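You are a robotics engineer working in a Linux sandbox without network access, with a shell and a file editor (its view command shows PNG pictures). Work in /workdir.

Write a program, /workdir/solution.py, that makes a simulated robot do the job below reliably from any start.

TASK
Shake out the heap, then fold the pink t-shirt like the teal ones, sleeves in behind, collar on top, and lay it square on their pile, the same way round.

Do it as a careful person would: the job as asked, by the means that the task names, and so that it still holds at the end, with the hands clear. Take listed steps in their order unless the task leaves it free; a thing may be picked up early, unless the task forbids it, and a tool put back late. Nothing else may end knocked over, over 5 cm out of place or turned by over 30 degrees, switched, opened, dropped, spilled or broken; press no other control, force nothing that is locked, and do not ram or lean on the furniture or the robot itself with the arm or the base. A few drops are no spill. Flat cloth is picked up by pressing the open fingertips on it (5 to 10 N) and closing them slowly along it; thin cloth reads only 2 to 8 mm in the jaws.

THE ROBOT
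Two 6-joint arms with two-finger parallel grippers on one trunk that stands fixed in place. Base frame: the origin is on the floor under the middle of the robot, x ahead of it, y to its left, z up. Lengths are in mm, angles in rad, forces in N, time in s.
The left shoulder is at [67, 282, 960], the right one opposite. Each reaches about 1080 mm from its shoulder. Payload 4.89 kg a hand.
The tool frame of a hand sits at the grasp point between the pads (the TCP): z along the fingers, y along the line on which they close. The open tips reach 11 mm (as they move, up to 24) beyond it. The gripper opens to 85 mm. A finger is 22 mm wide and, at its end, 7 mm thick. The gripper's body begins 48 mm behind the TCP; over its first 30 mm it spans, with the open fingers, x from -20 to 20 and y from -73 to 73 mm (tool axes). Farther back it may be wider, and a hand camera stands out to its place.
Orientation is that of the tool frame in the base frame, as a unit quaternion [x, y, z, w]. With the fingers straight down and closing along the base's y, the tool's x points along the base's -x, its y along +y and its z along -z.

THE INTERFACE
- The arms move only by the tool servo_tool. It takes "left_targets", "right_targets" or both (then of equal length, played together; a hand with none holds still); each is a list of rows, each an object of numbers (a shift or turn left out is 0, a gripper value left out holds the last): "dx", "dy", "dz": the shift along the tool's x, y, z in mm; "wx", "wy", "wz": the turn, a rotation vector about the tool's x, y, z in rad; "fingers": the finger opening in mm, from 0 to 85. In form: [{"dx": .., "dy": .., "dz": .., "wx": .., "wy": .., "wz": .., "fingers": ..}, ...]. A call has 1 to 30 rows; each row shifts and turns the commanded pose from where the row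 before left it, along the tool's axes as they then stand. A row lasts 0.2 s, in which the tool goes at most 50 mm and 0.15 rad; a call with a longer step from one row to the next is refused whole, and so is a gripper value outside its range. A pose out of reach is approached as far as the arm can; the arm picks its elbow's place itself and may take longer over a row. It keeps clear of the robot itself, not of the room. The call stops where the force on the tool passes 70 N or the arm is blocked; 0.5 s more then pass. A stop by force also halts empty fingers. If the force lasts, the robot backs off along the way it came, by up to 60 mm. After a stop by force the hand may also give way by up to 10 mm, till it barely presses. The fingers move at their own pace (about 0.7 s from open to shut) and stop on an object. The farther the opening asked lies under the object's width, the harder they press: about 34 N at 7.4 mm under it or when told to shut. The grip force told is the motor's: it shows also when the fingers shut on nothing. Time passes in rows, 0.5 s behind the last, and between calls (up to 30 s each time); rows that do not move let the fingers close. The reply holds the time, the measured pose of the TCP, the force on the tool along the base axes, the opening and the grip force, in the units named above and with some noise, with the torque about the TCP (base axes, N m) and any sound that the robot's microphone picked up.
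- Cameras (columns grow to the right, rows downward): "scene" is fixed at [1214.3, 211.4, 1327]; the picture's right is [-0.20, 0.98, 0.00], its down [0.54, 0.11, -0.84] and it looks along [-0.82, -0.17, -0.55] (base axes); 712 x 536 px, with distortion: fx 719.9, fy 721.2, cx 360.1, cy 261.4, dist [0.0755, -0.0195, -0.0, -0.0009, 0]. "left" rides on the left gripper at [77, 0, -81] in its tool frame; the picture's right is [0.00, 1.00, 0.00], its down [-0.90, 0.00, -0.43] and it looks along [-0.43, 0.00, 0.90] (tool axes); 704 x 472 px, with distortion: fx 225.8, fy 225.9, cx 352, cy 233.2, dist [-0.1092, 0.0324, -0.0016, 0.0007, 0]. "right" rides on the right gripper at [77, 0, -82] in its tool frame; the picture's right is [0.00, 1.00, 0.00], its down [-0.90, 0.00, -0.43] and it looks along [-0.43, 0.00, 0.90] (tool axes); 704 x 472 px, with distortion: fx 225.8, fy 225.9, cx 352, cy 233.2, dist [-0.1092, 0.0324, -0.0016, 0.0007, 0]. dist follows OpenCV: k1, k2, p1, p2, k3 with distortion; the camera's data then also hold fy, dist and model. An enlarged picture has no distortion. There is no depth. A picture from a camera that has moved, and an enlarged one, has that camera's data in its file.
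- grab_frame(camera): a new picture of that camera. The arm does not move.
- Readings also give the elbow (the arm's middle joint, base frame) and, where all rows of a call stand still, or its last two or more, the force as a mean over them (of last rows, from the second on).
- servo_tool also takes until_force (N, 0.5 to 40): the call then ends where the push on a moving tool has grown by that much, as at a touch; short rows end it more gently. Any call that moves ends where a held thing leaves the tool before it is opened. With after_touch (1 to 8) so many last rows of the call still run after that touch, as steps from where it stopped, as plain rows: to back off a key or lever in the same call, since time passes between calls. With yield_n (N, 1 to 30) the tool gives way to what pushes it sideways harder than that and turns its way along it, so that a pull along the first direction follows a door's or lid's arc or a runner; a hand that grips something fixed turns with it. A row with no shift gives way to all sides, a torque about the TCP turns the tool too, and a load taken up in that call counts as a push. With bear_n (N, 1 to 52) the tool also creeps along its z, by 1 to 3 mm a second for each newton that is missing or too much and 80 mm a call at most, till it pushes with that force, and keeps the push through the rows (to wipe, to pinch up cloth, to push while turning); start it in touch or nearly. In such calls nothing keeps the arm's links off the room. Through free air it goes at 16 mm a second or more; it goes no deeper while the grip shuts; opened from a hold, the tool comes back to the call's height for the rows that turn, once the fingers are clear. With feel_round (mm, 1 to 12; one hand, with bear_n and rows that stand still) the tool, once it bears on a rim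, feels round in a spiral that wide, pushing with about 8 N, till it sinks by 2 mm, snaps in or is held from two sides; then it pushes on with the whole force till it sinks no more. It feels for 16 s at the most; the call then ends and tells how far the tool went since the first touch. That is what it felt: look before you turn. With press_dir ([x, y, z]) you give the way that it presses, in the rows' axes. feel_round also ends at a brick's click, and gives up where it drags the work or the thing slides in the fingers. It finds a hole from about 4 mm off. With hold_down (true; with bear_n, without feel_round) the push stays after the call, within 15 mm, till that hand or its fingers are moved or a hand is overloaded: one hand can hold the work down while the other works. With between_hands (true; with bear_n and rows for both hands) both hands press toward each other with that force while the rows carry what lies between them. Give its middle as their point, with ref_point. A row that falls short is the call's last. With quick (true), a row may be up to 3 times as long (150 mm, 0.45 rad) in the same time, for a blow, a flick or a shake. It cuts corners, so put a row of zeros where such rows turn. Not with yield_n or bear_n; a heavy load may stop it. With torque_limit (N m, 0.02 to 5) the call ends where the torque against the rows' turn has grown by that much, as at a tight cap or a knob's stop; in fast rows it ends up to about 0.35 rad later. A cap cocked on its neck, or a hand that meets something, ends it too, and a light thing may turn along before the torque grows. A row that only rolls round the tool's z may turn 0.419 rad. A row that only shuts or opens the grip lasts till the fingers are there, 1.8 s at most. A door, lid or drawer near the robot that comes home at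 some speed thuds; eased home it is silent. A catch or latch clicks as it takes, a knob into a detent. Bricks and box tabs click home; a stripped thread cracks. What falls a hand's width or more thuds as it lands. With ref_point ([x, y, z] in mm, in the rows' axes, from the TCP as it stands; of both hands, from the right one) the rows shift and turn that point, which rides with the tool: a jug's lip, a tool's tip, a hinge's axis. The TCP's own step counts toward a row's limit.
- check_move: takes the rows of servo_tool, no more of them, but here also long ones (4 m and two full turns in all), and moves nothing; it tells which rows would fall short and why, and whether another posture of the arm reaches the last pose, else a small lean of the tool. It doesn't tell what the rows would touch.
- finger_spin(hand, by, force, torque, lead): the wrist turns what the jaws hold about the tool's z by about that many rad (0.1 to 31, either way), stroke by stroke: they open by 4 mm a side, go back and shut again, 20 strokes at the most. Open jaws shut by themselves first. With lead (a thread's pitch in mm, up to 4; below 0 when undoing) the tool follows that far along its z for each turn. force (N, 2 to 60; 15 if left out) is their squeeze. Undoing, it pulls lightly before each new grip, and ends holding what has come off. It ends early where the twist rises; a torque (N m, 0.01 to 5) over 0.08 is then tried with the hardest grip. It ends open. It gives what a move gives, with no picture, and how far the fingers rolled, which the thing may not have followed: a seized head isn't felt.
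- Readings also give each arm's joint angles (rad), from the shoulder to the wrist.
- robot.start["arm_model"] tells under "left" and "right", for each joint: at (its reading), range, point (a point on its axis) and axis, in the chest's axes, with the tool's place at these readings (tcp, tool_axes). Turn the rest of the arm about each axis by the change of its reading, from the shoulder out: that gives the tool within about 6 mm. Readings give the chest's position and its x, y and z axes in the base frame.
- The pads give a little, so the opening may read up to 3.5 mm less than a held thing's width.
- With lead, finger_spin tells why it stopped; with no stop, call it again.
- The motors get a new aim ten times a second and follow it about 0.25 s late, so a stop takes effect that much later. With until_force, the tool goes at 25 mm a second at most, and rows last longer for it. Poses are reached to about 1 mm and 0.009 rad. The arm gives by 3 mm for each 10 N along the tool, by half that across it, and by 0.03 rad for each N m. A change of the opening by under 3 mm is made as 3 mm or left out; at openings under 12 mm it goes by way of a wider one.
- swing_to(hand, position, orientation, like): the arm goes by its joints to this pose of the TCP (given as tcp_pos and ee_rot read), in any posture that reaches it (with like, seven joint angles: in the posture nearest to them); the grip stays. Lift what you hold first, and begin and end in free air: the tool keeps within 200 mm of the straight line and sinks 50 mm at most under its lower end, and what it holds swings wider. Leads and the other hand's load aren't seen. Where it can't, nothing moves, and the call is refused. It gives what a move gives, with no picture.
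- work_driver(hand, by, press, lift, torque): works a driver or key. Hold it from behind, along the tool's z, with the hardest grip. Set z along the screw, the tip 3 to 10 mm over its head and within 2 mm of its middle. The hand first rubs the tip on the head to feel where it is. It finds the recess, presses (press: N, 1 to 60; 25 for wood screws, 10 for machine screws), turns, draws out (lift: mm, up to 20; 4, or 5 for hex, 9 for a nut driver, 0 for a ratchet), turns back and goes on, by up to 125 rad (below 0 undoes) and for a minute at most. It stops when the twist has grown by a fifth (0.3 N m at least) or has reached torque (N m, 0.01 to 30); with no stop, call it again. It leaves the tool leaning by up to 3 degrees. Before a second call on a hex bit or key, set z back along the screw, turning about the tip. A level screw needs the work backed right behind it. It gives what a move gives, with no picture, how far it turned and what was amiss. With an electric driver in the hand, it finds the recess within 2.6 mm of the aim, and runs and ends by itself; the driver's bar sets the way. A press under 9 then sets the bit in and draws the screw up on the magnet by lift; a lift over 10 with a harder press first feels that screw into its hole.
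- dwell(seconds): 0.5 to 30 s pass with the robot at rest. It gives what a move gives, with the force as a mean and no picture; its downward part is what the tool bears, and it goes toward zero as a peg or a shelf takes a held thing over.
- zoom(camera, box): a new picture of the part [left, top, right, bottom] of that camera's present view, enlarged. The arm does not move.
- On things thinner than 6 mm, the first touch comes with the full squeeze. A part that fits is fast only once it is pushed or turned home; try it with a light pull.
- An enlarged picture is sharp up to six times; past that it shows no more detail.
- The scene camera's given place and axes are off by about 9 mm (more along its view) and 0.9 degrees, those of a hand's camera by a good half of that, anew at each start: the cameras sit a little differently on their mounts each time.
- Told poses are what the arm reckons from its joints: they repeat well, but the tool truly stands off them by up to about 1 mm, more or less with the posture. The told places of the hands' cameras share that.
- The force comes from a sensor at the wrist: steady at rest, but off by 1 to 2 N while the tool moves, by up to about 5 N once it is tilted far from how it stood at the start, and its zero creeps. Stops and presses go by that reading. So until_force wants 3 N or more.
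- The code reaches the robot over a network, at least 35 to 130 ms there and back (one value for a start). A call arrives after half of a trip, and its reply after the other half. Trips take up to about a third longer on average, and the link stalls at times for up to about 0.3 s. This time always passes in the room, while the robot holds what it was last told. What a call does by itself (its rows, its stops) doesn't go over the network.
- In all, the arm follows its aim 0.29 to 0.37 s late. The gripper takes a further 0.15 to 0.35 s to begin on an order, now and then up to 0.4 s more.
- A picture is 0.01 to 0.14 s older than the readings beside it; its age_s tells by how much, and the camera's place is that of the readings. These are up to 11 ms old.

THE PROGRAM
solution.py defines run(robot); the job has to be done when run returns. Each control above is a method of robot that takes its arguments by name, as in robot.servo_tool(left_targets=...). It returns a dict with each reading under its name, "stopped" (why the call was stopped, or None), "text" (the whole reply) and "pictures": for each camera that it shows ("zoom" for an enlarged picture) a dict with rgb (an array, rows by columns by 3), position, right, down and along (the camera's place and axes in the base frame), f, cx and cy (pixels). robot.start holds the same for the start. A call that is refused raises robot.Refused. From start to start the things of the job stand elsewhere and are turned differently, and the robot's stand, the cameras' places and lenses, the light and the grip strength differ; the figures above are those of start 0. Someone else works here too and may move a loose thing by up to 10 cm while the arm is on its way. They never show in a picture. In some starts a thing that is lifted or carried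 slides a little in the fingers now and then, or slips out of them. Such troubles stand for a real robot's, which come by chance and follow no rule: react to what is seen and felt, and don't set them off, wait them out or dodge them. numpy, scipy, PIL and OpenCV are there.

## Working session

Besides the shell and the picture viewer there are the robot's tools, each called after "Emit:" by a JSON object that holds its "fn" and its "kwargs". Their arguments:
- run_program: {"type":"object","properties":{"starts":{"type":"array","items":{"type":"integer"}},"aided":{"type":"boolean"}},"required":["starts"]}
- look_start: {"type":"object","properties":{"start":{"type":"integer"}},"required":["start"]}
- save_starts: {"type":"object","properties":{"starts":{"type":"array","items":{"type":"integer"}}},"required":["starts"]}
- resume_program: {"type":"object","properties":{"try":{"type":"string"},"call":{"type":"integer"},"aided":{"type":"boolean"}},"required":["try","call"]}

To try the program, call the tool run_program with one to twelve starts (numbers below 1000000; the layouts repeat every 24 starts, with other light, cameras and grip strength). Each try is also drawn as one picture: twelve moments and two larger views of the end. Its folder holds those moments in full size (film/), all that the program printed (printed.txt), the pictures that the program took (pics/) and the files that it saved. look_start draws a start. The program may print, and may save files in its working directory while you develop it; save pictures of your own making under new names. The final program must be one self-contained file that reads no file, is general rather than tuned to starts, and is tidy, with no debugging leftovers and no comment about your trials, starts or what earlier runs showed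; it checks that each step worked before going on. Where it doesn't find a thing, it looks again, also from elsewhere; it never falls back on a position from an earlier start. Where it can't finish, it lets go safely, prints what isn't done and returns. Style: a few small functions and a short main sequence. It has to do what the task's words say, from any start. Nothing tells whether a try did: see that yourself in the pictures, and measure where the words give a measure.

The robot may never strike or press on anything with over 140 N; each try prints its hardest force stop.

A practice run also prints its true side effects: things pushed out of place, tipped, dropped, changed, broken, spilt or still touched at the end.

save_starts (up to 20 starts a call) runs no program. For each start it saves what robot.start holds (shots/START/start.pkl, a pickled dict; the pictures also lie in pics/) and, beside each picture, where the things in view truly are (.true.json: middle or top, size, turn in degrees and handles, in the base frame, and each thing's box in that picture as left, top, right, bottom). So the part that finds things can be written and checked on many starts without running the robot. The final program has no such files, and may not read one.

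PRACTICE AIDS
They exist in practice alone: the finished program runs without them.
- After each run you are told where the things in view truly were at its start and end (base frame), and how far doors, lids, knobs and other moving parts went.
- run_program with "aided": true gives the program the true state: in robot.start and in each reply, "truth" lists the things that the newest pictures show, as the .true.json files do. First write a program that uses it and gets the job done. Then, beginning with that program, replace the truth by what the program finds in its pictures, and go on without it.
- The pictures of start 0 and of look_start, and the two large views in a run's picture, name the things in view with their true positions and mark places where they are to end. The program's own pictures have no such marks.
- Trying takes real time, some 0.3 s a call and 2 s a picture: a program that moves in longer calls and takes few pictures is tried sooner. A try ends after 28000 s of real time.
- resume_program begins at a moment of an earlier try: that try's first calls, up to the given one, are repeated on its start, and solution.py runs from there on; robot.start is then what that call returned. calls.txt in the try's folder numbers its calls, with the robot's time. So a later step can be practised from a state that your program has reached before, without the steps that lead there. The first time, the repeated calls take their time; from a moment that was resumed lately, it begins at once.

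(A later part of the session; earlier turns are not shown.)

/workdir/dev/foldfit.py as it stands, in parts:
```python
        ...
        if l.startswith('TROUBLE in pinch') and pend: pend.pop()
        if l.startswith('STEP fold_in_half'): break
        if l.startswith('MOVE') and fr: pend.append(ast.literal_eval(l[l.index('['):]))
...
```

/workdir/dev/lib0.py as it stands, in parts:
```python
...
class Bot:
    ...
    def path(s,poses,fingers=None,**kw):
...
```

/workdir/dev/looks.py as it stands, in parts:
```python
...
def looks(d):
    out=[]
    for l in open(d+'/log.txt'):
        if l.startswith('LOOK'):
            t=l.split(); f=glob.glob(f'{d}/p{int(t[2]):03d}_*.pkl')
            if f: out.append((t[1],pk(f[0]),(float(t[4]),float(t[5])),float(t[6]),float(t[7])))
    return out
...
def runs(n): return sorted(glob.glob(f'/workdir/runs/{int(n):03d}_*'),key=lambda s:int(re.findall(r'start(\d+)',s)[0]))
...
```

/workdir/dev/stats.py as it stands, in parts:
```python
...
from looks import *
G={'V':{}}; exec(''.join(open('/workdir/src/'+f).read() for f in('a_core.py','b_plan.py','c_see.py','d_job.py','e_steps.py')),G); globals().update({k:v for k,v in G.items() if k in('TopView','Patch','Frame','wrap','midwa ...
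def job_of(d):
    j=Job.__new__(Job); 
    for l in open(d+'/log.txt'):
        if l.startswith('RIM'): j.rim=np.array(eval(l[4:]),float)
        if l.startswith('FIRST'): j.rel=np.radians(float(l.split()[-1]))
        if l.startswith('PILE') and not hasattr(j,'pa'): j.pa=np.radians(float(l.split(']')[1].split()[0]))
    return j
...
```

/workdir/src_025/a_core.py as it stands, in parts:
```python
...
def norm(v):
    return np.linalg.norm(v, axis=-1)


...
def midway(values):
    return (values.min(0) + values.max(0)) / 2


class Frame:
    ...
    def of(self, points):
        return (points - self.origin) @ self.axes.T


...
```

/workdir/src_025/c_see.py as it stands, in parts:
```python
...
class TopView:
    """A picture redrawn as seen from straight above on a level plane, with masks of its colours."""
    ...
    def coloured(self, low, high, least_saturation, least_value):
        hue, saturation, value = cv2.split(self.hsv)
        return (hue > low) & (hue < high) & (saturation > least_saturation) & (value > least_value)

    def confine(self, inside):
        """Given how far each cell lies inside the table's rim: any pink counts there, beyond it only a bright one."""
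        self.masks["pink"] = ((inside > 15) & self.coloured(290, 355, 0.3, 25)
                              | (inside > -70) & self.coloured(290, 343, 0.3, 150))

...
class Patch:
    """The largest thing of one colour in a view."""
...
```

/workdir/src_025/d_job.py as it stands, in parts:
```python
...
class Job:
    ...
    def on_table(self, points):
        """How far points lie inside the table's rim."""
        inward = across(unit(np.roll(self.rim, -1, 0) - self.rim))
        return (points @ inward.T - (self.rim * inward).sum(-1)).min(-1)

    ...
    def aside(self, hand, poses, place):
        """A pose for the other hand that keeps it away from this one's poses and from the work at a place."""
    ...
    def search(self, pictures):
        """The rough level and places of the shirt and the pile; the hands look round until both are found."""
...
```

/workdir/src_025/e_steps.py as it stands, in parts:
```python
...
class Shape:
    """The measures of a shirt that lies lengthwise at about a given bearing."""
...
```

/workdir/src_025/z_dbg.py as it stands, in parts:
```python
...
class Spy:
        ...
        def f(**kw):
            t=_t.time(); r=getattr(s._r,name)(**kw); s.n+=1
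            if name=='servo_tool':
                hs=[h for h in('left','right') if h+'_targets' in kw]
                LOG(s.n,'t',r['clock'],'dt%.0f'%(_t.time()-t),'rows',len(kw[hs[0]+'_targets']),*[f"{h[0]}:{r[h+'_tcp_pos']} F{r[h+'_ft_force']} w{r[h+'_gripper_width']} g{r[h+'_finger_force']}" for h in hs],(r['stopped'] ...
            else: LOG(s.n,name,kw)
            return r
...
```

```bash
cd /workdir; cat > /tmp/t9.py <<'E'
import re,glob,sys,numpy as np
rows=[]
for n in sys.argv[1:]:
  for d in sorted(glob.glob(f'/workdir/runs/{n}_start*')):
    L=open(d+'/log.txt').read().split('\n'); step=None
    for i,l in enumerate(L):
        if l.startswith('STEP'): step=l.split()[1]
        if l.startswith('MOVE'):
            hs=re.findall(r"\('(.)', \[.*?\], \[.*?\], 'lean([\d.]+)', 'twist([-\d.]+)'",l)
            calls=[]
            for m in L[i+1:]:
                if m.startswith(('MOVE','STEP','LOOK')): break
                if re.match(r'\d+ t ',m): calls.append(m)
            for h,lean,tw in hs:
                seq=[]
                for c in calls:
                    g=re.search(h+r':\[([^\]]*)\] F\[([^\]]*)\] w([\d.]+) g([\d.]+)',c)
                    if g: seq.append((float(g[1].split(',')[2]),float(g[2].split(',')[2]),float(g[3]),float(g[4])))
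                k=[j for j,s in enumerate(seq) if s[2]<15 and j>1 and seq[j-1][2]>25 and s[0]<790]
                for k in k:
                    if k+2>=len(seq): continue
                    repinch=seq[k+2][2]>25 or seq[k+2][0]<seq[k+1][0]+3
                    rows.append((n,d[-4:],step,h,float(lean),float(tw),seq[k-1][1],seq[k][1],seq[k+1][2],seq[k+1][3],np.nan if repinch else seq[k+2][2],seq[k+2][3]))
for step in ('shake_out','spread','fold_sides','fold_in_half','lay_on_pile'):
    for lean in (0,.2,.4,.6,.8):
        R=np.array([r[6:] for r in rows if r[2]==step and abs(r[4]-lean)<.01])
        if len(R): print(step,lean,len(R),'land',np.percentile(R[:,0],[0,25,50,75,100]).round(),'shut',np.percentile(R[:,1],[0,50,90,100]).round(),'w',np.percentile(R[:,2],[0,10,25,50,100]).round(1),'miss',(R[:,2]<.35).sum(),'weak',(R[:,3]<10).sum(),'lost',(R[:,4]<.35).sum())
for r in rows:
    if r[9]<12 or r[10]<.35: print(r)
E
python /tmp/t9.py 025 026; echo; python /tmp/t9.py 016 017 019 024
```

```text
shake_out 0 23 land [ 6.  8.  8.  9. 11.] shut [ 6.  9. 11. 12.] w [3.5 3.6 4.  4.1 6. ] miss 0 weak 5 lost 0
shake_out 0.2 12 land [ 5.  7.  8.  9. 10.] shut [ 5.  8. 10. 11.] w [3.6 3.6 3.9 4.2 5.2] miss 0 weak 0 lost 0
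shake_out 0.4 5 land [ 8.  9. 10. 10. 10.] shut [ 8.  9. 11. 12.] w [3.6 3.8 4.  4.1 4.8] miss 0 weak 2 lost 0
shake_out 0.6 6 land [ 9.  9. 11. 14. 15.] shut [ 8. 12. 15. 15.] w [3.2 3.4 3.6 3.8 5. ] miss 0 weak 1 lost 0
shake_out 0.8 2 land [11. 12. 12. 12. 13.] shut [10. 12. 14. 15.] w [3.9 3.9 4.  4.  4.1] miss 0 weak 0 lost 0
spread 0 35 land [ 6.  7.  7.  8. 10.] shut [6. 7. 9. 9.] w [1.5 1.6 1.6 2.  2.9] miss 0 weak 0 lost 0
spread 0.2 12 land [ 5.  8.  8.  9. 10.] shut [ 6.  8. 10. 11.] w [1.5 1.5 1.6 1.8 2. ] miss 0 weak 0 lost 0
spread 0.4 1 land [10. 10. 10. 10. 10.] shut [12. 12. 12. 12.] w [1.5 1.5 1.5 1.5 1.5] miss 0 weak 0 lost 0
fold_sides 0 69 land [ 5.  7.  8. 10. 16.] shut [ 4.  9. 12. 16.] w [0.  2.  2.3 2.4 6.5] miss 1 weak 5 lost 0
fold_sides 0.2 7 land [ 7.  8.  8.  8. 10.] shut [ 3.  8.  9. 11.] w [1.9 2.  2.2 2.3 3.1] miss 0 weak 0 lost 0
fold_sides 0.4 8 land [ 6.  8.  9. 10. 12.] shut [ 5.  9. 11. 12.] w [1.9 1.9 2.  2.4 2.6] miss 0 weak 0 lost 0
fold_sides 0.6 9 land [ 8.  9. 12. 14. 21.] shut [ 7. 11. 13. 14.] w [1.5 1.6 1.8 2.  4.4] miss 0 weak 0 lost 0
fold_sides 0.8 4 land [11. 12. 13. 14. 15.] shut [10. 13. 14. 14.] w [2.4 2.5 2.7 2.8 3.3] miss 0 weak 0 lost 0
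fold_in_half 0 15 land [5. 6. 7. 8. 9.] shut [ 6.  8. 10. 12.] w [2.  2.1 2.3 2.4 7.3] miss 0 weak 4 lost 1
fold_in_half 0.2 23 land [ 6.  7.  8.  9. 13.] shut [ 4. 10. 11. 12.] w [0.  1.5 2.  2.4 7.9] miss 2 weak 1 lost 1
fold_in_half 0.4 12 land [ 6.  7. 10. 12. 16.] shut [ 4. 10. 16. 24.] w [0.  0.9 1.8 2.3 8. ] miss 1 weak 1 lost 1
fold_in_half 0.6 8 land [ 8.  9. 10. 12. 13.] shut [ 8. 11. 13. 15.] w [0.  1.  1.9 2.4 2.8] miss 1 weak 0 lost 0
lay_on_pile 0 19 land [ 5.  8.  8.  9. 13.] shut [ 7. 12. 16. 16.] w [2.4 3.6 3.9 4.4 6. ] miss 0 weak 0 lost 0
lay_on_pile 0.2 6 land [ 9. 10. 11. 12. 13.] shut [12. 13. 16. 17.] w [4.9 5.1 5.2 5.4 8.1] miss 0 weak 0 lost 0
lay_on_pile 0.4 5 land [12. 12. 15. 16. 16.] shut [16. 19. 21. 21.] w [3.6 4.4 5.6 5.6 7.6] miss 0 weak 0 lost 0
lay_on_pile 0.6 6 land [11. 11. 12. 15. 16.] shut [13. 16. 20. 21.] w [2.1 2.5 3.6 5.6 7.6] miss 0 weak 0 lost 0
('025', '1156', 'shake_out', 'l', 0.0, 0.0, 8.4, 9.3, 5.3, 6.9, 4.8, 6.2)
('025', '1156', 'fold_in_half', 'l', 0.0, 0.0, 6.9, 6.2, 7.3, 4.2, 2.5, 29.2)
('025', '1157', 'shake_out', 'l', 0.0, 0.0, 8.1, 7.2, 4.8, 5.5, 4.8, 5.2)
('025', '1162', 'fold_sides', 'l', 0.0, 0.0, 10.5, 9.7, 6.5, 6.4, 4.3, 23.1)
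('025', '1165', 'fold_sides', 'l', 0.0, 0.0, 9.5, 9.5, 3.8, 6.7, 3.8, 5.6)
('025', '1165', 'fold_in_half', 'l', 0.0, 0.0, 7.9, 8.5, 5.8, 6.0, 1.9, 44.3)
('025', '1167', 'fold_sides', 'l', 0.0, 0.0, 7.9, 7.5, 4.8, 4.1, 4.5, 3.3)
('025', '1169', 'shake_out', 'l', 0.4, 0.0, 10.1, 11.8, 4.5, 6.7, 3.8, 6.5)
('025', '1172', 'fold_in_half', 'r', 0.0, 0.0, 7.9, 6.9, 5.2, 3.1, 0.0, 28.6)
('025', '1173', 'shake_out', 'r', 0.0, 0.0, 6.5, 7.4, 6.0, 4.3, 5.6, 3.6)
('025', '1175', 'shake_out', 'r', 0.0, 0.0, 7.6, 7.2, 5.2, 5.3, 5.2, 4.6)
('025', '1175', 'fold_in_half', 'l', 0.2, -0.0, 10.6, 12.3, 3.6, 11.9, 2.9, 9.4)
('026', '1154', 'fold_in_half', 'r', 0.0, 0.0, 8.5, 8.4, 5.5, 7.0, 3.3, 38.1)
('026', '1158', 'shake_out', 'l', 0.6, 0.0, 11.5, 12.2, 5.0, 4.4, 5.0, 2.9)
('026', '1159', 'shake_out', 'l', 0.0, 0.0, 10.5, 11.6, 5.5, 4.4, 5.2, 3.3)
('026', '1159', 'fold_in_half', 'l', 0.2, 0.0, 6.0, 11.9, 7.9, 3.8, 0.0, 22.1)
('026', '1160', 'shake_out', 'r', 0.4, 0.0, 10.3, 7.9, 4.8, 9.0, 4.8, 8.7)
('026', '1166', 'fold_in_half', 'r', 0.4, 0.0, 7.1, 7.2, 8.0, 6.0, 0.0, 27.5)
('026', '1170', 'fold_sides', 'l', 0.0, -0.0, 6.8, 8.7, 6.1, 7.8, 6.1, 6.5)
('026', '1171', 'fold_sides', 'l', 0.0, 0.0, 10.0, 9.9, 4.0, 9.2, 4.0, 8.5)

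shake_out 0 95 land [ 4.  7.  8. 10. 25.] shut [ 1.  9. 12. 25.] w [0.  3.2 3.6 4.1 8.5] miss 1 weak 17 lost 1
shake_out 0.2 38 land [ 3.  7.  8.  9. 12.] shut [ 1.  8. 10. 11.] w [1.2 2.2 3.6 4.4 6.8] miss 0 weak 11 lost 0
shake_out 0.4 20 land [ 6.  8.  9. 11. 16.] shut [ 4.  8. 12. 17.] w [0.  3.1 4.  4.2 8.3] miss 1 weak 5 lost 0
shake_out 0.6 12 land [ 8.  8. 10. 11. 13.] shut [ 7.  9. 14. 15.] w [3.6 3.9 4.1 4.4 6.5] miss 0 weak 4 lost 0
spread 0 73 land [ 2.  6.  7.  8. 10.] shut [ 3.  7.  9. 12.] w [1.5 1.6 1.8 2.  4.1] miss 0 weak 0 lost 0
spread 0.2 44 land [ 4.  7.  8. 10. 13.] shut [ 4.  8. 11. 13.] w [0.  1.5 1.6 2.  8.8] miss 2 weak 3 lost 0
spread 0.4 10 land [ 5.  9. 10. 10. 12.] shut [ 6. 10. 11. 13.] w [1.7 1.7 1.9 2.  2.9] miss 0 weak 0 lost 0
spread 0.6 1 land [7. 7. 7. 7. 7.] shut [9. 9. 9. 9.] w [2. 2. 2. 2. 2.] miss 0 weak 0 lost 0
spread 0.8 1 land [9. 9. 9. 9. 9.] shut [7. 7. 7. 7.] w [2. 2. 2. 2. 2.] miss 0 weak 0 lost 0
fold_sides 0 138 land [ 4.  7.  8. 10. 14.] shut [ 4.  9. 12. 29.] w [0.  1.9 2.  2.4 7.2] miss 3 weak 5 lost 0
fold_sides 0.2 24 land [ 5.  7.  8. 10. 12.] shut [ 6.  9. 12. 13.] w [1.5 1.7 2.  2.2 5.5] miss 0 weak 2 lost 0
fold_sides 0.4 17 land [ 7.  8.  9. 10. 12.] shut [ 6.  9. 10. 12.] w [1.9 1.9 2.  2.4 4.5] miss 0 weak 0 lost 0
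fold_sides 0.6 12 land [10. 10. 12. 13. 22.] shut [ 9. 12. 17. 62.] w [0.  1.9 2.3 2.8 5.6] miss 1 weak 2 lost 0
fold_sides 0.8 7 land [11. 12. 12. 14. 14.] shut [10. 13. 14. 14.] w [0.  1.1 2.  2.  3.3] miss 1 weak 0 lost 0
fold_in_half 0 35 land [ 5.  6.  7.  8. 10.] shut [ 3.  9. 11. 11.] w [1.7 1.9 2.  2.5 7.6] miss 0 weak 6 lost 1
fold_in_half 0.2 28 land [ 4.  7.  8. 10. 12.] shut [ 6.  9. 13. 14.] w [0.  0.  1.9 2.6 5.6] miss 6 weak 1 lost 0
fold_in_half 0.4 26 land [ 6.  8.  9.  9. 13.] shut [ 6. 10. 12. 13.] w [0.  0.  1.8 2.8 7.2] miss 4 weak 1 lost 0
fold_in_half 0.6 8 land [ 6. 10. 10. 11. 13.] shut [ 7. 11. 13. 13.] w [1.5 1.6 2.2 2.8 6.5] miss 0 weak 0 lost 0
fold_in_half 0.8 5 land [ 9. 10. 12. 13. 15.] shut [10. 13. 14. 14.] w [2.  2.1 2.3 2.4 2.9] miss 0 weak 0 lost 0
lay_on_pile 0 44 land [ 5.  7.  8.  9. 15.] shut [ 7. 10. 15. 20.] w [2.6 3.4 3.6 4.  6.8] miss 0 weak 2 lost 0
lay_on_pile 0.2 3 land [ 8. 10. 12. 12. 12.] shut [11. 16. 17. 17.] w [5.3 5.5 5.8 6.4 7.6] miss 0 weak 0 lost 0
lay_on_pile 0.6 3 land [12. 13. 14. 14. 14.] shut [15. 18. 18. 18.] w [4.4 4.9 5.6 6.8 6.8] miss 0 weak 0 lost 0
('016', '1002', 'shake_out', 'l', 0.2, 0.0, 7.3, 6.7, 5.2, 4.5, 3.6, 36.9)
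('016', '1002', 'fold_sides', 'l', 0.0, 0.0, 7.6, 8.8, 4.4, 5.7, 4.4, 5.6)
('016', '1006', 'shake_out', 'r', 0.2, 0.0, 6.3, 7.6, 6.5, 5.6, 4.3, 23.6)
('016', '1019', 'shake_out', 'r', 0.2, 0.0, 7.0, 5.8, 6.5, 2.7, 4.0, 28.0)
('016', '1026', 'spread', 'r', 0.2, 0.0, 8.7, 9.8, 4.8, 6.3, 3.2, 44.6)
('016', '1026', 'lay_on_pile', 'l', 0.0, 0.0, 15.1, 20.4, 6.7, 7.0, 3.5, 44.7)
('016', '1030', 'shake_out', 'l', 0.0, 0.0, 8.7, 8.9, 5.2, 8.1, 4.8, 6.0)
('016', '1030', 'fold_in_half', 'l', 0.0, 0.0, 8.6, 9.7, 7.6, 3.9, 2.0, 28.7)
('016', 't987', 'shake_out', 'l', 0.0, 0.0, 8.9, 9.2, 4.7, 7.7, 4.7, 6.8)
('016', 't987', 'fold_sides', 'l', 0.0, 0.0, 6.2, 10.2, 2.7, 5.4, 2.7, 4.3)
('016', 't992', 'shake_out', 'l', 0.0, 0.0, 8.6, 8.0, 5.3, 5.9, 4.9, 4.7)
('017', '1035', 'fold_sides', 'r', 0.6, -0.35, 11.9, 13.0, 5.6, 6.0, nan, 4.9)
('017', '1035', 'fold_in_half', 'l', 0.2, 0.0, 12.0, 12.9, 5.2, 6.1, 2.3, 26.2)
('017', '1040', 'shake_out', 'r', 0.4, 0.0, 8.1, 8.1, 6.8, 3.9, 4.0, 32.6)
('017', '1040', 'shake_out', 'l', 0.0, 0.0, 8.5, 7.5, 4.9, 10.1, 4.9, 9.6)
('017', '1040', 'shake_out', 'r', 0.2, 0.0, 11.6, 9.2, 3.2, 9.8, 2.9, 9.4)
('017', '1040', 'shake_out', 'r', 0.2, 0.0, 9.0, 9.3, 6.8, 5.8, 5.9, 3.0)
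('017', '1040', 'shake_out', 'r', 0.0, 0.0, 13.3, 14.7, 4.9, 8.8, 4.3, 8.3)
('017', '1043', 'shake_out', 'r', 0.2, 0.0, 7.5, 8.9, 6.8, 3.5, 4.3, 30.9)
('017', '1050', 'fold_sides', 'l', 0.2, 0.0, 8.3, 8.7, 5.5, 3.6, 3.3, 31.4)
('017', '1054', 'shake_out', 'r', 0.2, 0.0, 9.3, 10.2, 5.5, 7.6, 5.2, 5.1)
('017', '1054', 'fold_in_half', 'l', 0.0, 0.0, 6.6, 8.3, 4.8, 6.3, 2.9, 42.5)
('017', '1059', 'shake_out', 'r', 0.6, -0.5, 10.3, 7.7, 5.2, 7.6, 5.2, 6.5)
('017', '1064', 'shake_out', 'r', 0.4, 0.0, 10.6, 12.2, 5.3, 8.3, 4.8, 6.9)
('017', '1064', 'shake_out', 'l', 0.0, 0.0, 8.4, 8.7, 5.3, 6.8, 5.3, 6.7)
('017', '1067', 'shake_out', 'r', 0.2, 0.0, 7.4, 6.2, 4.9, 6.4, 4.9, 6.0)
('017', '1067', 'fold_sides', 'r', 0.2, 0.0, 6.9, 8.0, 4.1, 8.5, 4.1, 8.4)
('017', '1074', 'spread', 'r', 0.2, 0.0, 7.7, 9.6, 5.2, 3.2, 3.3, 29.8)
('017', '1078', 'shake_out', 'l', 0.0, 0.0, 8.2, 8.7, 5.1, 5.8, 4.9, 5.0)
('017', '1083', 'shake_out', 'r', 0.6, -0.5, 8.6, 8.1, 5.2, 5.1, 4.9, 5.0)
('017', '1083', 'shake_out', 'l', 0.0, 0.0, 7.3, 7.4, 5.2, 7.7, 4.9, 6.9)
('017', '1083', 'fold_sides', 'r', 0.6, 0.35, 12.2, 11.1, 4.3, 9.1, nan, 8.7)
('019', '1105', 'shake_out', 'r', 0.0, 0.0, 7.0, 6.9, 6.5, 3.6, 4.1, 36.6)
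('019', '1105', 'fold_sides', 'l', 0.0, 0.0, 9.4, 8.5, 7.2, 6.2, 6.7, 6.2)
('019', '1107', 'fold_in_half', 'l', 0.0, 0.0, 7.7, 9.2, 4.3, 5.3, 2.2, 19.7)
('019', '1108', 'shake_out', 'l', 0.0, 0.0, 7.1, 9.4, 5.6, 4.2, 3.6, 37.5)
('019', '1111', 'shake_out', 'l', 0.0, 0.0, 8.7, 12.0, 4.8, 10.3, 4.4, 9.2)
('019', '1112', 'shake_out', 'r', 0.4, 0.0, 6.5, 6.5, 4.8, 9.4, 4.8, 8.2)
('019', '1112', 'fold_sides', 'l', 0.0, -0.0, 9.9, 12.7, 6.8, 3.2, 4.0, 35.5)
('019', '1118', 'fold_sides', 'l', 0.0, 0.0, 8.2, 10.8, 4.9, 6.2, 4.9, 6.0)
('019', '1122', 'fold_in_half', 'l', 0.0, 0.0, 8.1, 7.9, 3.1, 9.3, 3.1, 8.5)
('019', '1123', 'shake_out', 'r', 0.0, 0.0, 8.5, 8.7, 6.1, 8.5, 5.4, 6.1)
('019', '1123', 'shake_out', 'l', 0.0, 0.0, 6.8, 8.7, 4.4, 11.4, 4.1, 10.9)
('019', '1123', 'spread', 'l', 0.0, 0.0, 4.8, 6.1, 4.1, 11.7, 4.1, 11.0)
('019', '1123', 'spread', 'r', 0.2, -0.0, 12.8, 10.9, 8.8, 7.7, 8.2, 5.0)
('019', '1123', 'shake_out', 'l', 0.0, 0.0, 9.6, 11.4, 6.8, 7.0, 6.5, 4.8)
('019', '1123', 'shake_out', 'l', 0.0, 0.0, 5.6, 6.9, 5.1, 4.9, 3.7, 38.1)
('019', '1123', 'shake_out', 'r', 0.0, 0.0, 9.2, 7.6, 4.4, 11.7, 4.4, 11.0)
('019', '1123', 'shake_out', 'l', 0.0, 0.0, 7.5, 7.9, 4.1, 6.7, 4.1, 6.5)
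('019', '1126', 'lay_on_pile', 'l', 0.0, 0.0, 9.1, 12.2, 6.0, 5.6, 5.2, 3.4)
('024', '1130', 'shake_out', 'l', 0.6, -0.5, 10.1, 9.5, 5.2, 5.1, 5.2, 4.6)
('024', '1130', 'shake_out', 'r', 0.0, 0.0, 10.0, 10.1, 4.9, 5.7, 0.0, 30.4)
('024', '1130', 'shake_out', 'l', 0.4, 0.0, 7.2, 7.6, 5.6, 4.3, 3.6, 37.2)
('024', '1130', 'shake_out', 'l', 0.0, 0.0, 8.6, 9.0, 4.9, 5.3, 4.3, 3.3)
('024', '1130', 'shake_out', 'l', 0.0, 0.0, 6.4, 7.8, 4.9, 8.0, 4.3, 6.3)
('024', '1131', 'shake_out', 'r', 0.6, -0.5, 7.6, 8.8, 6.5, 3.5, 4.1, 26.3)
('024', '1131', 'shake_out', 'r', 0.2, 0.0, 6.5, 9.2, 4.8, 7.8, 4.4, 7.4)
('024', '1131', 'shake_out', 'r', 0.2, 0.0, 6.0, 6.4, 5.3, 5.0, 5.3, 3.6)
('024', '1136', 'shake_out', 'r', 0.4, 0.0, 5.6, 4.2, 4.3, 9.7, 4.3, 9.4)
('024', '1136', 'spread', 'r', 0.0, 0.0, 6.4, 6.2, 3.6, 11.0, 3.6, 11.1)
('024', '1139', 'shake_out', 'r', 0.2, 0.0, 8.0, 7.1, 5.7, 8.6, 5.2, 8.1)
('024', '1139', 'fold_in_half', 'l', 0.0, 0.0, 5.9, 10.8, 1.7, 0.1, 0.0, 30.7)
('024', '1139', 'fold_in_half', 'l', 0.0, 0.0, 7.5, 10.8, 6.3, 3.6, 2.1, 34.8)
('024', '1142', 'shake_out', 'l', 0.0, 0.0, 6.8, 7.5, 4.8, 11.6, 4.8, 10.6)
('024', '1142', 'fold_sides', 'l', 0.0, 0.0, 9.9, 9.0, 3.6, 11.0, 3.6, 10.9)
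('024', '1142', 'fold_in_half', 'r', 0.4, 0.0, 9.9, 10.6, 7.2, 9.2, 3.6, 42.0)
('024', '1147', 'shake_out', 'r', 0.0, 0.0, 15.3, 10.7, 6.5, 9.0, 4.7, 19.5)
```

```bash
cd /workdir; python dev/looks.py 026 1 4 8 -t strip,half,again,placed -H 230 -r 1.5 2>&1 | tail -3
```

```text
(no output)
```

View /tmp/m.png

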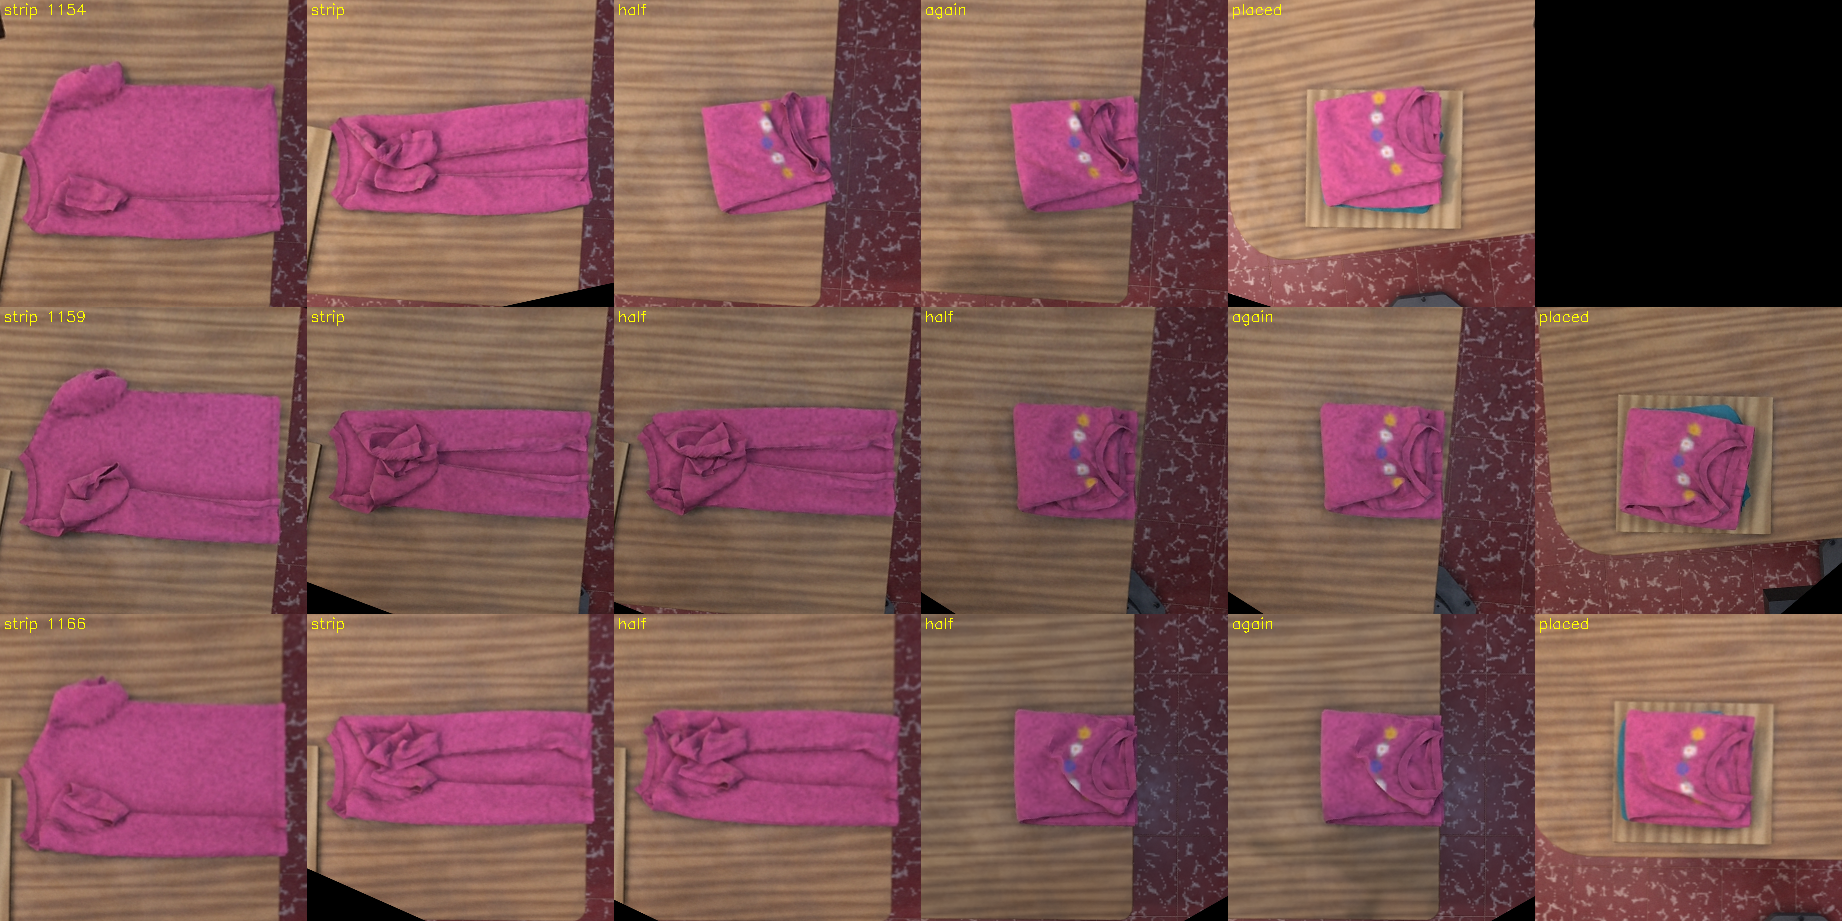

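```bash
cd /workdir; cat dev/cam.py | head -40; cat dev/score.py
```

```text
import numpy as np, cv2, json, pickle
def project(p, P):
    P=np.asarray(P,float); d=P-np.asarray(p['position'])
    z=d@np.asarray(p['along']); x=d@np.asarray(p['right'])/z; y=d@np.asarray(p['down'])/z
    k1,k2,p1,p2,k3=p.get('dist',np.zeros(5)) if p.get('dist') is not None else np.zeros(5)
    r2=x*x+y*y; s=1+k1*r2+k2*r2*r2+k3*r2**3
    xd=x*s+2*p1*x*y+p2*(r2+2*x*x); yd=y*s+p1*(r2+2*y*y)+2*p2*x*y
    u=p['f']*xd+p['cx']; v=p.get('fy',p['f'])*yd+p['cy']
    bad=(z<=1)|(r2>6)
    return np.where(bad,-1,u),np.where(bad,-1,v)
def top(p,z,x0=100,x1=1400,y0=-500,y1=1100,res=2):
    # image up = +x, image left = +y
    xs=np.arange(x1,x0,-res); ys=np.arange(y1,y0,-res)
    X,Y=np.meshgrid(xs,ys,indexing='ij')
    u,v=project(p,np.stack([X,Y,np.full(X.shape,z)],-1))
    return cv2.remap(p['rgb'],u.astype('f4'),v.astype('f4'),cv2.INTER_LINEAR)
def load(path):
    p=json.load(open(path.replace('.png','.json'))); p['rgb']=cv2.imread(path)[:,:,::-1].copy(); return p
import glob,os
def pk(path):
    p=pickle.load(open(path,'rb')); p['rgb']=cv2.imdecode(p['rgb'],1); return p
def topc(p,c,half=280,res=1.,z=742):
    return top(p,z,c[0]-half,c[0]+half,c[1]-half,c[1]+half,res)
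def label(im,t):
    im=np.ascontiguousarray(im[:,:,::-1]); cv2.putText(im,t,(3,14),0,.5,(0,255,255),1); return im
def grid(ims,cols,out='/tmp/m.png'):
    ims=list(ims)
    while len(ims)%cols: ims.append(ims[0]*0)
    cv2.imwrite(out,np.vstack([np.hstack(ims[i:i+cols]) for i in range(0,len(ims),cols)]))
"""final silhouette in the frame of the (start) top teal"""
import sys,re,pickle; sys.path.insert(0,'/workdir/dev')
from stats import *
G={}; exec(''.join(open('/workdir/src/'+f).read() for f in('a_core.py','b_plan.py','c_see.py')),G); globals().update({k:v for k,v in G.items() if k in('TopView','Patch','Frame','wrap','midway','bearing','norm')})
L=pickle.load(open('/workdir/dev/layouts.pkl','rb'))
def shape(P,ang):
    b,h=P.box(ang); q=b.of(P.points); 
    # protrusion: beyond the line where the width of the silhouette falls under 40 %
    pro=[]
    for ax in(0,1):
        for s in(1,-1):
            x=s*q[:,ax]; hist,e=np.histogram(x,np.arange(-150,151,3)); pro.append(x.max()-e[1:][hist>0.35*hist.max()].max())
    return b,h,P.area/(4*h.prod()),pro
for n in sys.argv[1:]:
  for d in runs(n):
    s=int(d.split('start')[1].split('_')[0]); top=L[s%24]['things']['folded teal t-shirt']; T=Frame(top['centre'][:2],np.radians(top['yaw']-90)); out=f'{s} L{s%24:<2d}'
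    LK=looks(d)
    for want,z in(('again',750),('placed',800)):
        c=[x for x in LK if x[0]==want or want=='placed' and x[0]=='smooth']
        if not c: continue
        tag,p,c,_,turn=c[-1]; v=TopView(p,c,z); v.confine(job_of(d).on_table(v.places)); P=Patch(v,'pink'); b,h,fill,pro=shape(P,turn+np.pi/2)
        out+=f' | {want} {2*h[0]:.0f}x{2*h[1]:.0f} fill {fill:.2f} out {max(pro):2.0f} print {np.ptp(b.of(P.print)[:,1]) if len(P.print) else 0:3.0f}'
        if want=='placed':
            q=T.of(P.outline); e=[-q[:,0].min()-99.5,q[:,0].max()-99.5,-q[:,1].min()-90,q[:,1].max()-90]
            out+=' turn %4.1f edges collar %3.0f fold %3.0f far %3.0f near %3.0f'%(np.degrees(wrap(b.angle-T.angle)),*e)
    print(out,var(d))
```

```bash
cd /workdir; cat > dev/flap.py <<'E'
"""halving: where the flap lands, in the strip's frame"""
import sys,re; sys.path.insert(0,'/workdir/dev')
from stats import *
G={}; exec(''.join(open('/workdir/src/'+f).read() for f in('a_core.py','b_plan.py','c_see.py','d_job.py','e_steps.py')),G); globals().update({k:v for k,v in G.items() if k in('TopView','Patch','Frame','wrap','midway','bearing','norm','Shape')})
def blue(v,P):
    m=v.coloured(225,275,.25,60); q=v.places[m]; q=q[norm(q-P.middle)<90] if len(q) else q
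    return np.median(q,0) if len(q)>8 else None
R=[]
for n in sys.argv[1:]:
  for d in runs(n):
    s=int(d.split('start')[1].split('_')[0]); LK=looks(d); tags=[x[0] for x in LK]
    if 'half' not in tags or 'again' not in tags: continue
    k=max(i for i,t in enumerate(tags) if t=='half'); J=job_of(d)
    def pat(x,z): v=TopView(x[1],x[2],z); v.confine(J.on_table(v.places)); return v,Patch(v,'pink')
    ang=LK[k][4]+np.pi/2
    v0,P0=pat(LK[k-1],744); S=Shape(P0,ang); f=S.frame; v1,P1=pat(LK[k],748); b=blue(v1,P1)
    if b is None or S.length<330: print(s,'--'); continue
    L=open(d+'/log.txt').read(); L=L[L.rindex('STEP fold_in_half'):]; L=L[:L.index('STEP',5)]; mv=[l for l in L.split('\n') if l.startswith('MOVE')][-1]
    p=np.array(re.findall(r'\[(-?\d+), (-?\d+)\]',mv),float); q=f.of(p); le=re.findall(r"\('(.)'.*?lean([\d.]+)', 'twist([-\d.]+)",mv)
    sl=lambda a,b,al=S.along,asd=S.aside:(lambda x:(midway(x),np.ptp(x)))(asd[(al>a)&(al<b)])
    col=midway(S.aside[S.along>S.length-14]); o=f.of(P1.outline); bq=f.of(b)
    fold=o[(o[:,0]>o[:,0].max()-30)&(abs(o[:,1]-midway(o[:,1]))<60)]; slope=np.degrees(np.polyfit(fold[:,1],fold[:,0],1)[0])
    print(s,'L%-2d'%(s%24),'strip mid/w hem %3.0f %3.0f fold %3.0f %3.0f chest %3.0f %3.0f collar %3.0f'%(*sl(10,50),*sl(170,210),*sl(S.length-110,S.length-55),col),'held',np.int32(q[[0,2]]-[S.length,0]).tolist(),' '.join(a+b+'/'+c for a,b,c in le),'| blue %3.0f %3.0f sides %3.0f %3.0f w %3.0f slope %3.0f'%(*bq,o[:,1].min(),o[:,1].max(),np.ptp(o[:,1]),slope))
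    R.append([*sl(10,50),*sl(170,210),*sl(S.length-110,S.length-55),col,q[0,0]-q[2,0],bq[1],o[:,1].min(),o[:,1].max(),slope])
R=np.array(R); np.save('/tmp/flap.npy',R); print(R.mean(0).round(1)); print(R.std(0).round(1)); print(np.corrcoef(R.T)[8].round(2))
E
OMP_NUM_THREADS=1 python dev/flap.py 019 024 025 026
```

```text
1105 L1  strip mid/w hem  -2 164 fold  -0 159 chest  -3 156 collar  -4 held [[-39, 53], [-38, -58]] r0.6/0.30 l0.0/0.00 | blue  96 -11 sides -89  84 w 173 slope  -1
1107 L3  strip mid/w hem   2 162 fold  -1 198 chest  -7 187 collar  -7 held [[-45, 63], [-49, -75]] r0.8/0.30 l0.0/0.00 | blue 103  -9 sides -101 108 w 209 slope  -1
1108 L4  strip mid/w hem  -0 170 fold   0 171 chest   0 171 collar   6 held [[-32, 62], [-43, -62]] r0.6/0.00 l0.0/0.00 | blue 114   3 sides -96  94 w 190 slope   0
1109 L5  strip mid/w hem  -1 170 fold   2 172 chest   1 171 collar   6 held [[-29, 64], [-41, -63]] r0.4/0.30 l0.2/0.00 | blue  86  -5 sides -100  83 w 183 slope  -1
1111 L7  strip mid/w hem  -0 162 fold   1 159 chest   2 154 collar   0 held [[-45, 58], [-46, -51]] r0.4/0.30 l0.2/0.00 | blue  96  -3 sides -97  84 w 181 slope   1
1112 L8  strip mid/w hem   1 175 fold  -3 188 chest   3 176 collar  10 held [[-40, 68], [-48, -60]] r0.6/0.55 l0.0/0.00 | blue 102  11 sides -108  91 w 198 slope   3
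1115 L11 strip mid/w hem   3 160 fold  -3 172 chest   1 165 collar  14 held [[-28, 62], [-42, -56]] r0.4/0.00 l0.0/0.00 | blue  90   4 sides -95  84 w 178 slope  -1
1117 L13 strip mid/w hem  -0 163 fold   1 168 chest  -1 167 collar   2 held [[-33, 59], [-41, -62]] r0.4/0.30 l0.2/0.00 | blue  87   3 sides -93  88 w 181 slope  -0
1118 L14 strip mid/w hem  -1 155 fold   1 156 chest   0 151 collar   1 held [[-37, 53], [-41, -53]] r0.4/0.30 l0.2/0.00 | blue  82  -5 sides -92  82 w 174 slope   1
1122 L18 strip mid/w hem   2 186 fold   2 180 chest   6 171 collar  11 held [[-42, 72], [-38, -52]] r0.4/0.00 l0.0/0.00 | blue  92  -3 sides -95 115 w 210 slope  -4
1126 L22 strip mid/w hem   3 148 fold  -1 162 chest   3 147 collar   7 held [[-28, 55], [-34, -47]] r0.4/0.00 l0.0/0.00 | blue  87  -0 sides -88  82 w 170 slope  -4
1128 L0  strip mid/w hem   2 162 fold  -4 179 chest  -2 174 collar   5 held [[-53, 63], [-62, -60]] r0.2/0.00 l0.0/0.00 | blue  75  -4 sides -101  86 w 187 slope   1
1134 L6  strip mid/w hem  -0 177 fold  -0 176 chest  -0 174 collar  11 held [[-32, 64], [-45, -64]] r0.2/0.00 l0.2/0.00 | blue  85   4 sides -96  92 w 188 slope   1
1135 L7  strip mid/w hem  -2 178 fold   2 177 chest  -3 183 collar  17 held [[-41, 65], [-62, -73]] r0.4/0.55 l0.2/0.00 | blue  92  16 sides -102  88 w 189 slope   0
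1136 L8  strip mid/w hem   1 166 fold  -7 190 chest  -5 182 collar  10 held [[-41, 63], [-66, -72]] r0.4/0.30 l0.0/0.00 | blue  98   7 sides -104  92 w 196 slope   2
1139 L11 strip mid/w hem   1 163 fold  -8 186 chest  -3 182 collar   4 held [[-34, 65], [-43, -68]] r0.2/0.00 l0.0/0.00 | blue  99  -3 sides -103  93 w 195 slope  -4
1140 L12 strip mid/w hem   0 171 fold  -0 167 chest  -1 164 collar   6 held [[-39, 60], [-49, -60]] r0.4/0.00 l0.2/-0.00 | blue  84   1 sides -86  92 w 178 slope  -2
1142 L14 strip mid/w hem  -2 159 fold   1 162 chest   1 162 collar   7 held [[-54, 59], [-62, -58]] r0.4/0.00 l0.2/0.00 | blue  78 -11 sides -100  84 w 185 slope  -2
1146 L18 strip mid/w hem   7 173 fold  -6 185 chest  -2 176 collar   8 held [[-37, 64], [-46, -64]] r0.4/0.00 l0.0/0.00 | blue  74  -8 sides -113  94 w 207 slope   6
1147 L19 strip mid/w hem  -0 173 fold  -0 177 chest  -2 175 collar   3 held [[-38, 62], [-45, -66]] r0.4/0.00 l0.2/0.00 | blue 105   5 sides -113  85 w 198 slope   3
1150 L22 strip mid/w hem   1 172 fold  -0 174 chest   5 163 collar  17 held [[-29, 65], [-40, -50]] r0.4/0.00 l0.0/0.00 | blue  88   4 sides -94  90 w 184 slope  -1
1153 L1  strip mid/w hem  -2 164 fold   1 160 chest  -1 158 collar   3 held [[-29, 56], [-36, -57]] r0.6/0.55 l0.0/0.00 | blue  73  -6 sides -88  83 w 171 slope  -1
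1156 L4  strip mid/w hem  -2 163 fold   0 162 chest   1 157 collar   6 held [[-30, 57], [-37, -55]] r0.6/0.00 l0.0/0.00 | blue  90  -3 sides -92  83 w 176 slope   0
1157 L5  strip mid/w hem  -0 179 fold   1 180 chest   2 171 collar  10 held [[-31, 65], [-42, -61]] r0.6/0.00 l0.0/0.00 | blue  86   2 sides -103  95 w 198 slope  -2
1161 L9  strip mid/w hem   1 168 fold   0 167 chest   2 161 collar  -0 held [[-34, 61], [-32, -55]] r0.2/0.00 l0.2/-0.00 | blue  79  -7 sides -93  86 w 179 slope  -0
1162 L10 strip mid/w hem   1 168 fold  -0 171 chest  -0 174 collar   5 held [[-34, 63], [-43, -65]] r0.2/0.00 l0.2/0.00 | blue  89  -2 sides -100  87 w 187 slope  -3
1165 L13 strip mid/w hem   0 161 fold  -1 164 chest   1 158 collar  -1 held [[-30, 58], [-34, -55]] r0.6/0.30 l0.0/0.00 | blue  83  -5 sides -90  82 w 172 slope  -1
1167 L15 strip mid/w hem   1 168 fold   0 171 chest  -0 172 collar  -6 held [[-42, 64], [-38, -63]] l0.4/0.00 r0.2/0.00 | blue  99  -4 sides -92  89 w 181 slope   3
1168 L16 strip mid/w hem  -1 160 fold   1 166 chest  -0 163 collar  11 held [[-29, 58], [-43, -59]] l0.4/0.00 r0.2/0.00 | blue  95   8 sides -97  86 w 183 slope  -2
1169 L17 strip mid/w hem  -6 161 fold   8 168 chest  10 174 collar  19 held [[-32, 76], [-44, -54]] l0.0/0.00 r0.0/0.00 | blue  99   0 sides -98  85 w 183 slope  -1
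1172 L20 strip mid/w hem   0 171 fold  -1 177 chest  -1 171 collar  -0 held [[-37, 62], [-44, -63]] l0.4/0.00 r0.0/0.00 | blue  85  -0 sides -90  92 w 182 slope   2
1173 L21 strip mid/w hem  -1 161 fold   2 161 chest   2 161 collar   5 held [[-31, 59], [-33, -55]] l0.4/0.00 r0.2/-0.30 | blue  78  -3 sides -88  84 w 172 slope  -1
1175 L23 strip mid/w hem  -2 164 fold   1 170 chest   0 167 collar   6 held [[-31, 62], [-41, -59]] r0.2/0.00 l0.2/-0.00 | blue  88 -11 sides -100  88 w 187 slope   3
1152 L0  strip mid/w hem   2 175 fold  -1 180 chest   3 171 collar   7 held [[-50, 66], [-42, -59]] r0.2/0.00 l0.2/0.00 | blue  83   3 sides -111  93 w 204 slope   3
1154 L2  strip mid/w hem  -0 167 fold  -2 162 chest  -9 153 collar -14 held [[-34, 42], [-56, -63]] l0.6/0.00 r0.0/0.00 | blue  91 -18 sides -91  87 w 178 slope  -4
1155 L3  strip mid/w hem   3 164 fold  -4 180 chest   3 169 collar  13 held [[-31, 66], [-43, -56]] r0.6/0.30 l0.0/0.00 | blue  90  -6 sides -100 106 w 206 slope  -2
1158 L6  strip mid/w hem   1 165 fold   1 168 chest   0 171 collar  12 held [[-32, 64], [-43, -63]] l0.2/0.00 r0.2/0.00 | blue  91   7 sides -90  88 w 178 slope  -2
1159 L7  strip mid/w hem   1 163 fold  -2 159 chest   3 161 collar -31 held [[-50, 61], [-42, -53]] r0.4/0.30 l0.2/0.00 | blue  91 -15 sides -89  85 w 174 slope  -4
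1160 L8  strip mid/w hem   2 175 fold  -1 182 chest   4 169 collar   7 held [[-42, 68], [-39, -56]] r0.6/0.55 l0.0/0.00 | blue  85   6 sides -102  90 w 192 slope   2
1163 L11 strip mid/w hem   2 168 fold  -5 192 chest  -1 180 collar   9 held [[-33, 67], [-42, -65]] r0.2/0.00 l0.0/0.00 | blue  91  -6 sides -109  91 w 199 slope   1
1164 L12 strip mid/w hem   0 166 fold   2 166 chest   0 167 collar   6 held [[-29, 60], [-41, -61]] r0.4/0.30 l0.0/0.00 | blue  98  -0 sides -97  84 w 181 slope   2
1166 L14 strip mid/w hem   0 171 fold  -0 174 chest  -2 167 collar   0 held [[-43, 57], [-47, -61]] r0.4/0.00 l0.2/0.00 | blue 105  -1 sides -86  88 w 174 slope  -1
1170 L18 strip mid/w hem  -1 178 fold  -0 180 chest   5 167 collar   3 held [[-38, 66], [-36, -55]] r0.4/0.00 l0.0/0.00 | blue  88  -8 sides -101  93 w 194 slope  -3
1171 L19 strip mid/w hem   1 170 fold  -1 169 chest  -0 171 collar  10 held [[-29, 63], [-44, -63]] r0.2/0.00 l0.2/0.00 | blue 101  -0 sides -95  88 w 183 slope   3
1174 L22 strip mid/w hem   0 174 fold   1 175 chest   6 164 collar   0 held [[-43, 66], [-35, -51]] r0.2/0.00 l0.0/0.00 | blue  92  -8 sides -93  90 w 183 slope  -2
[  0.3 167.3  -0.5 172.5   0.5 167.7   4.7   7.2  -1.9 -96.9  89.2  -0.4]
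[2.  7.  2.6 9.7 3.3 8.7 8.3 7.5 6.7 6.9 6.6 2.3]
[ 0.01  0.27  0.08  0.27  0.11  0.37  0.64  0.33  1.   -0.21  0.02  0.3 ]
```

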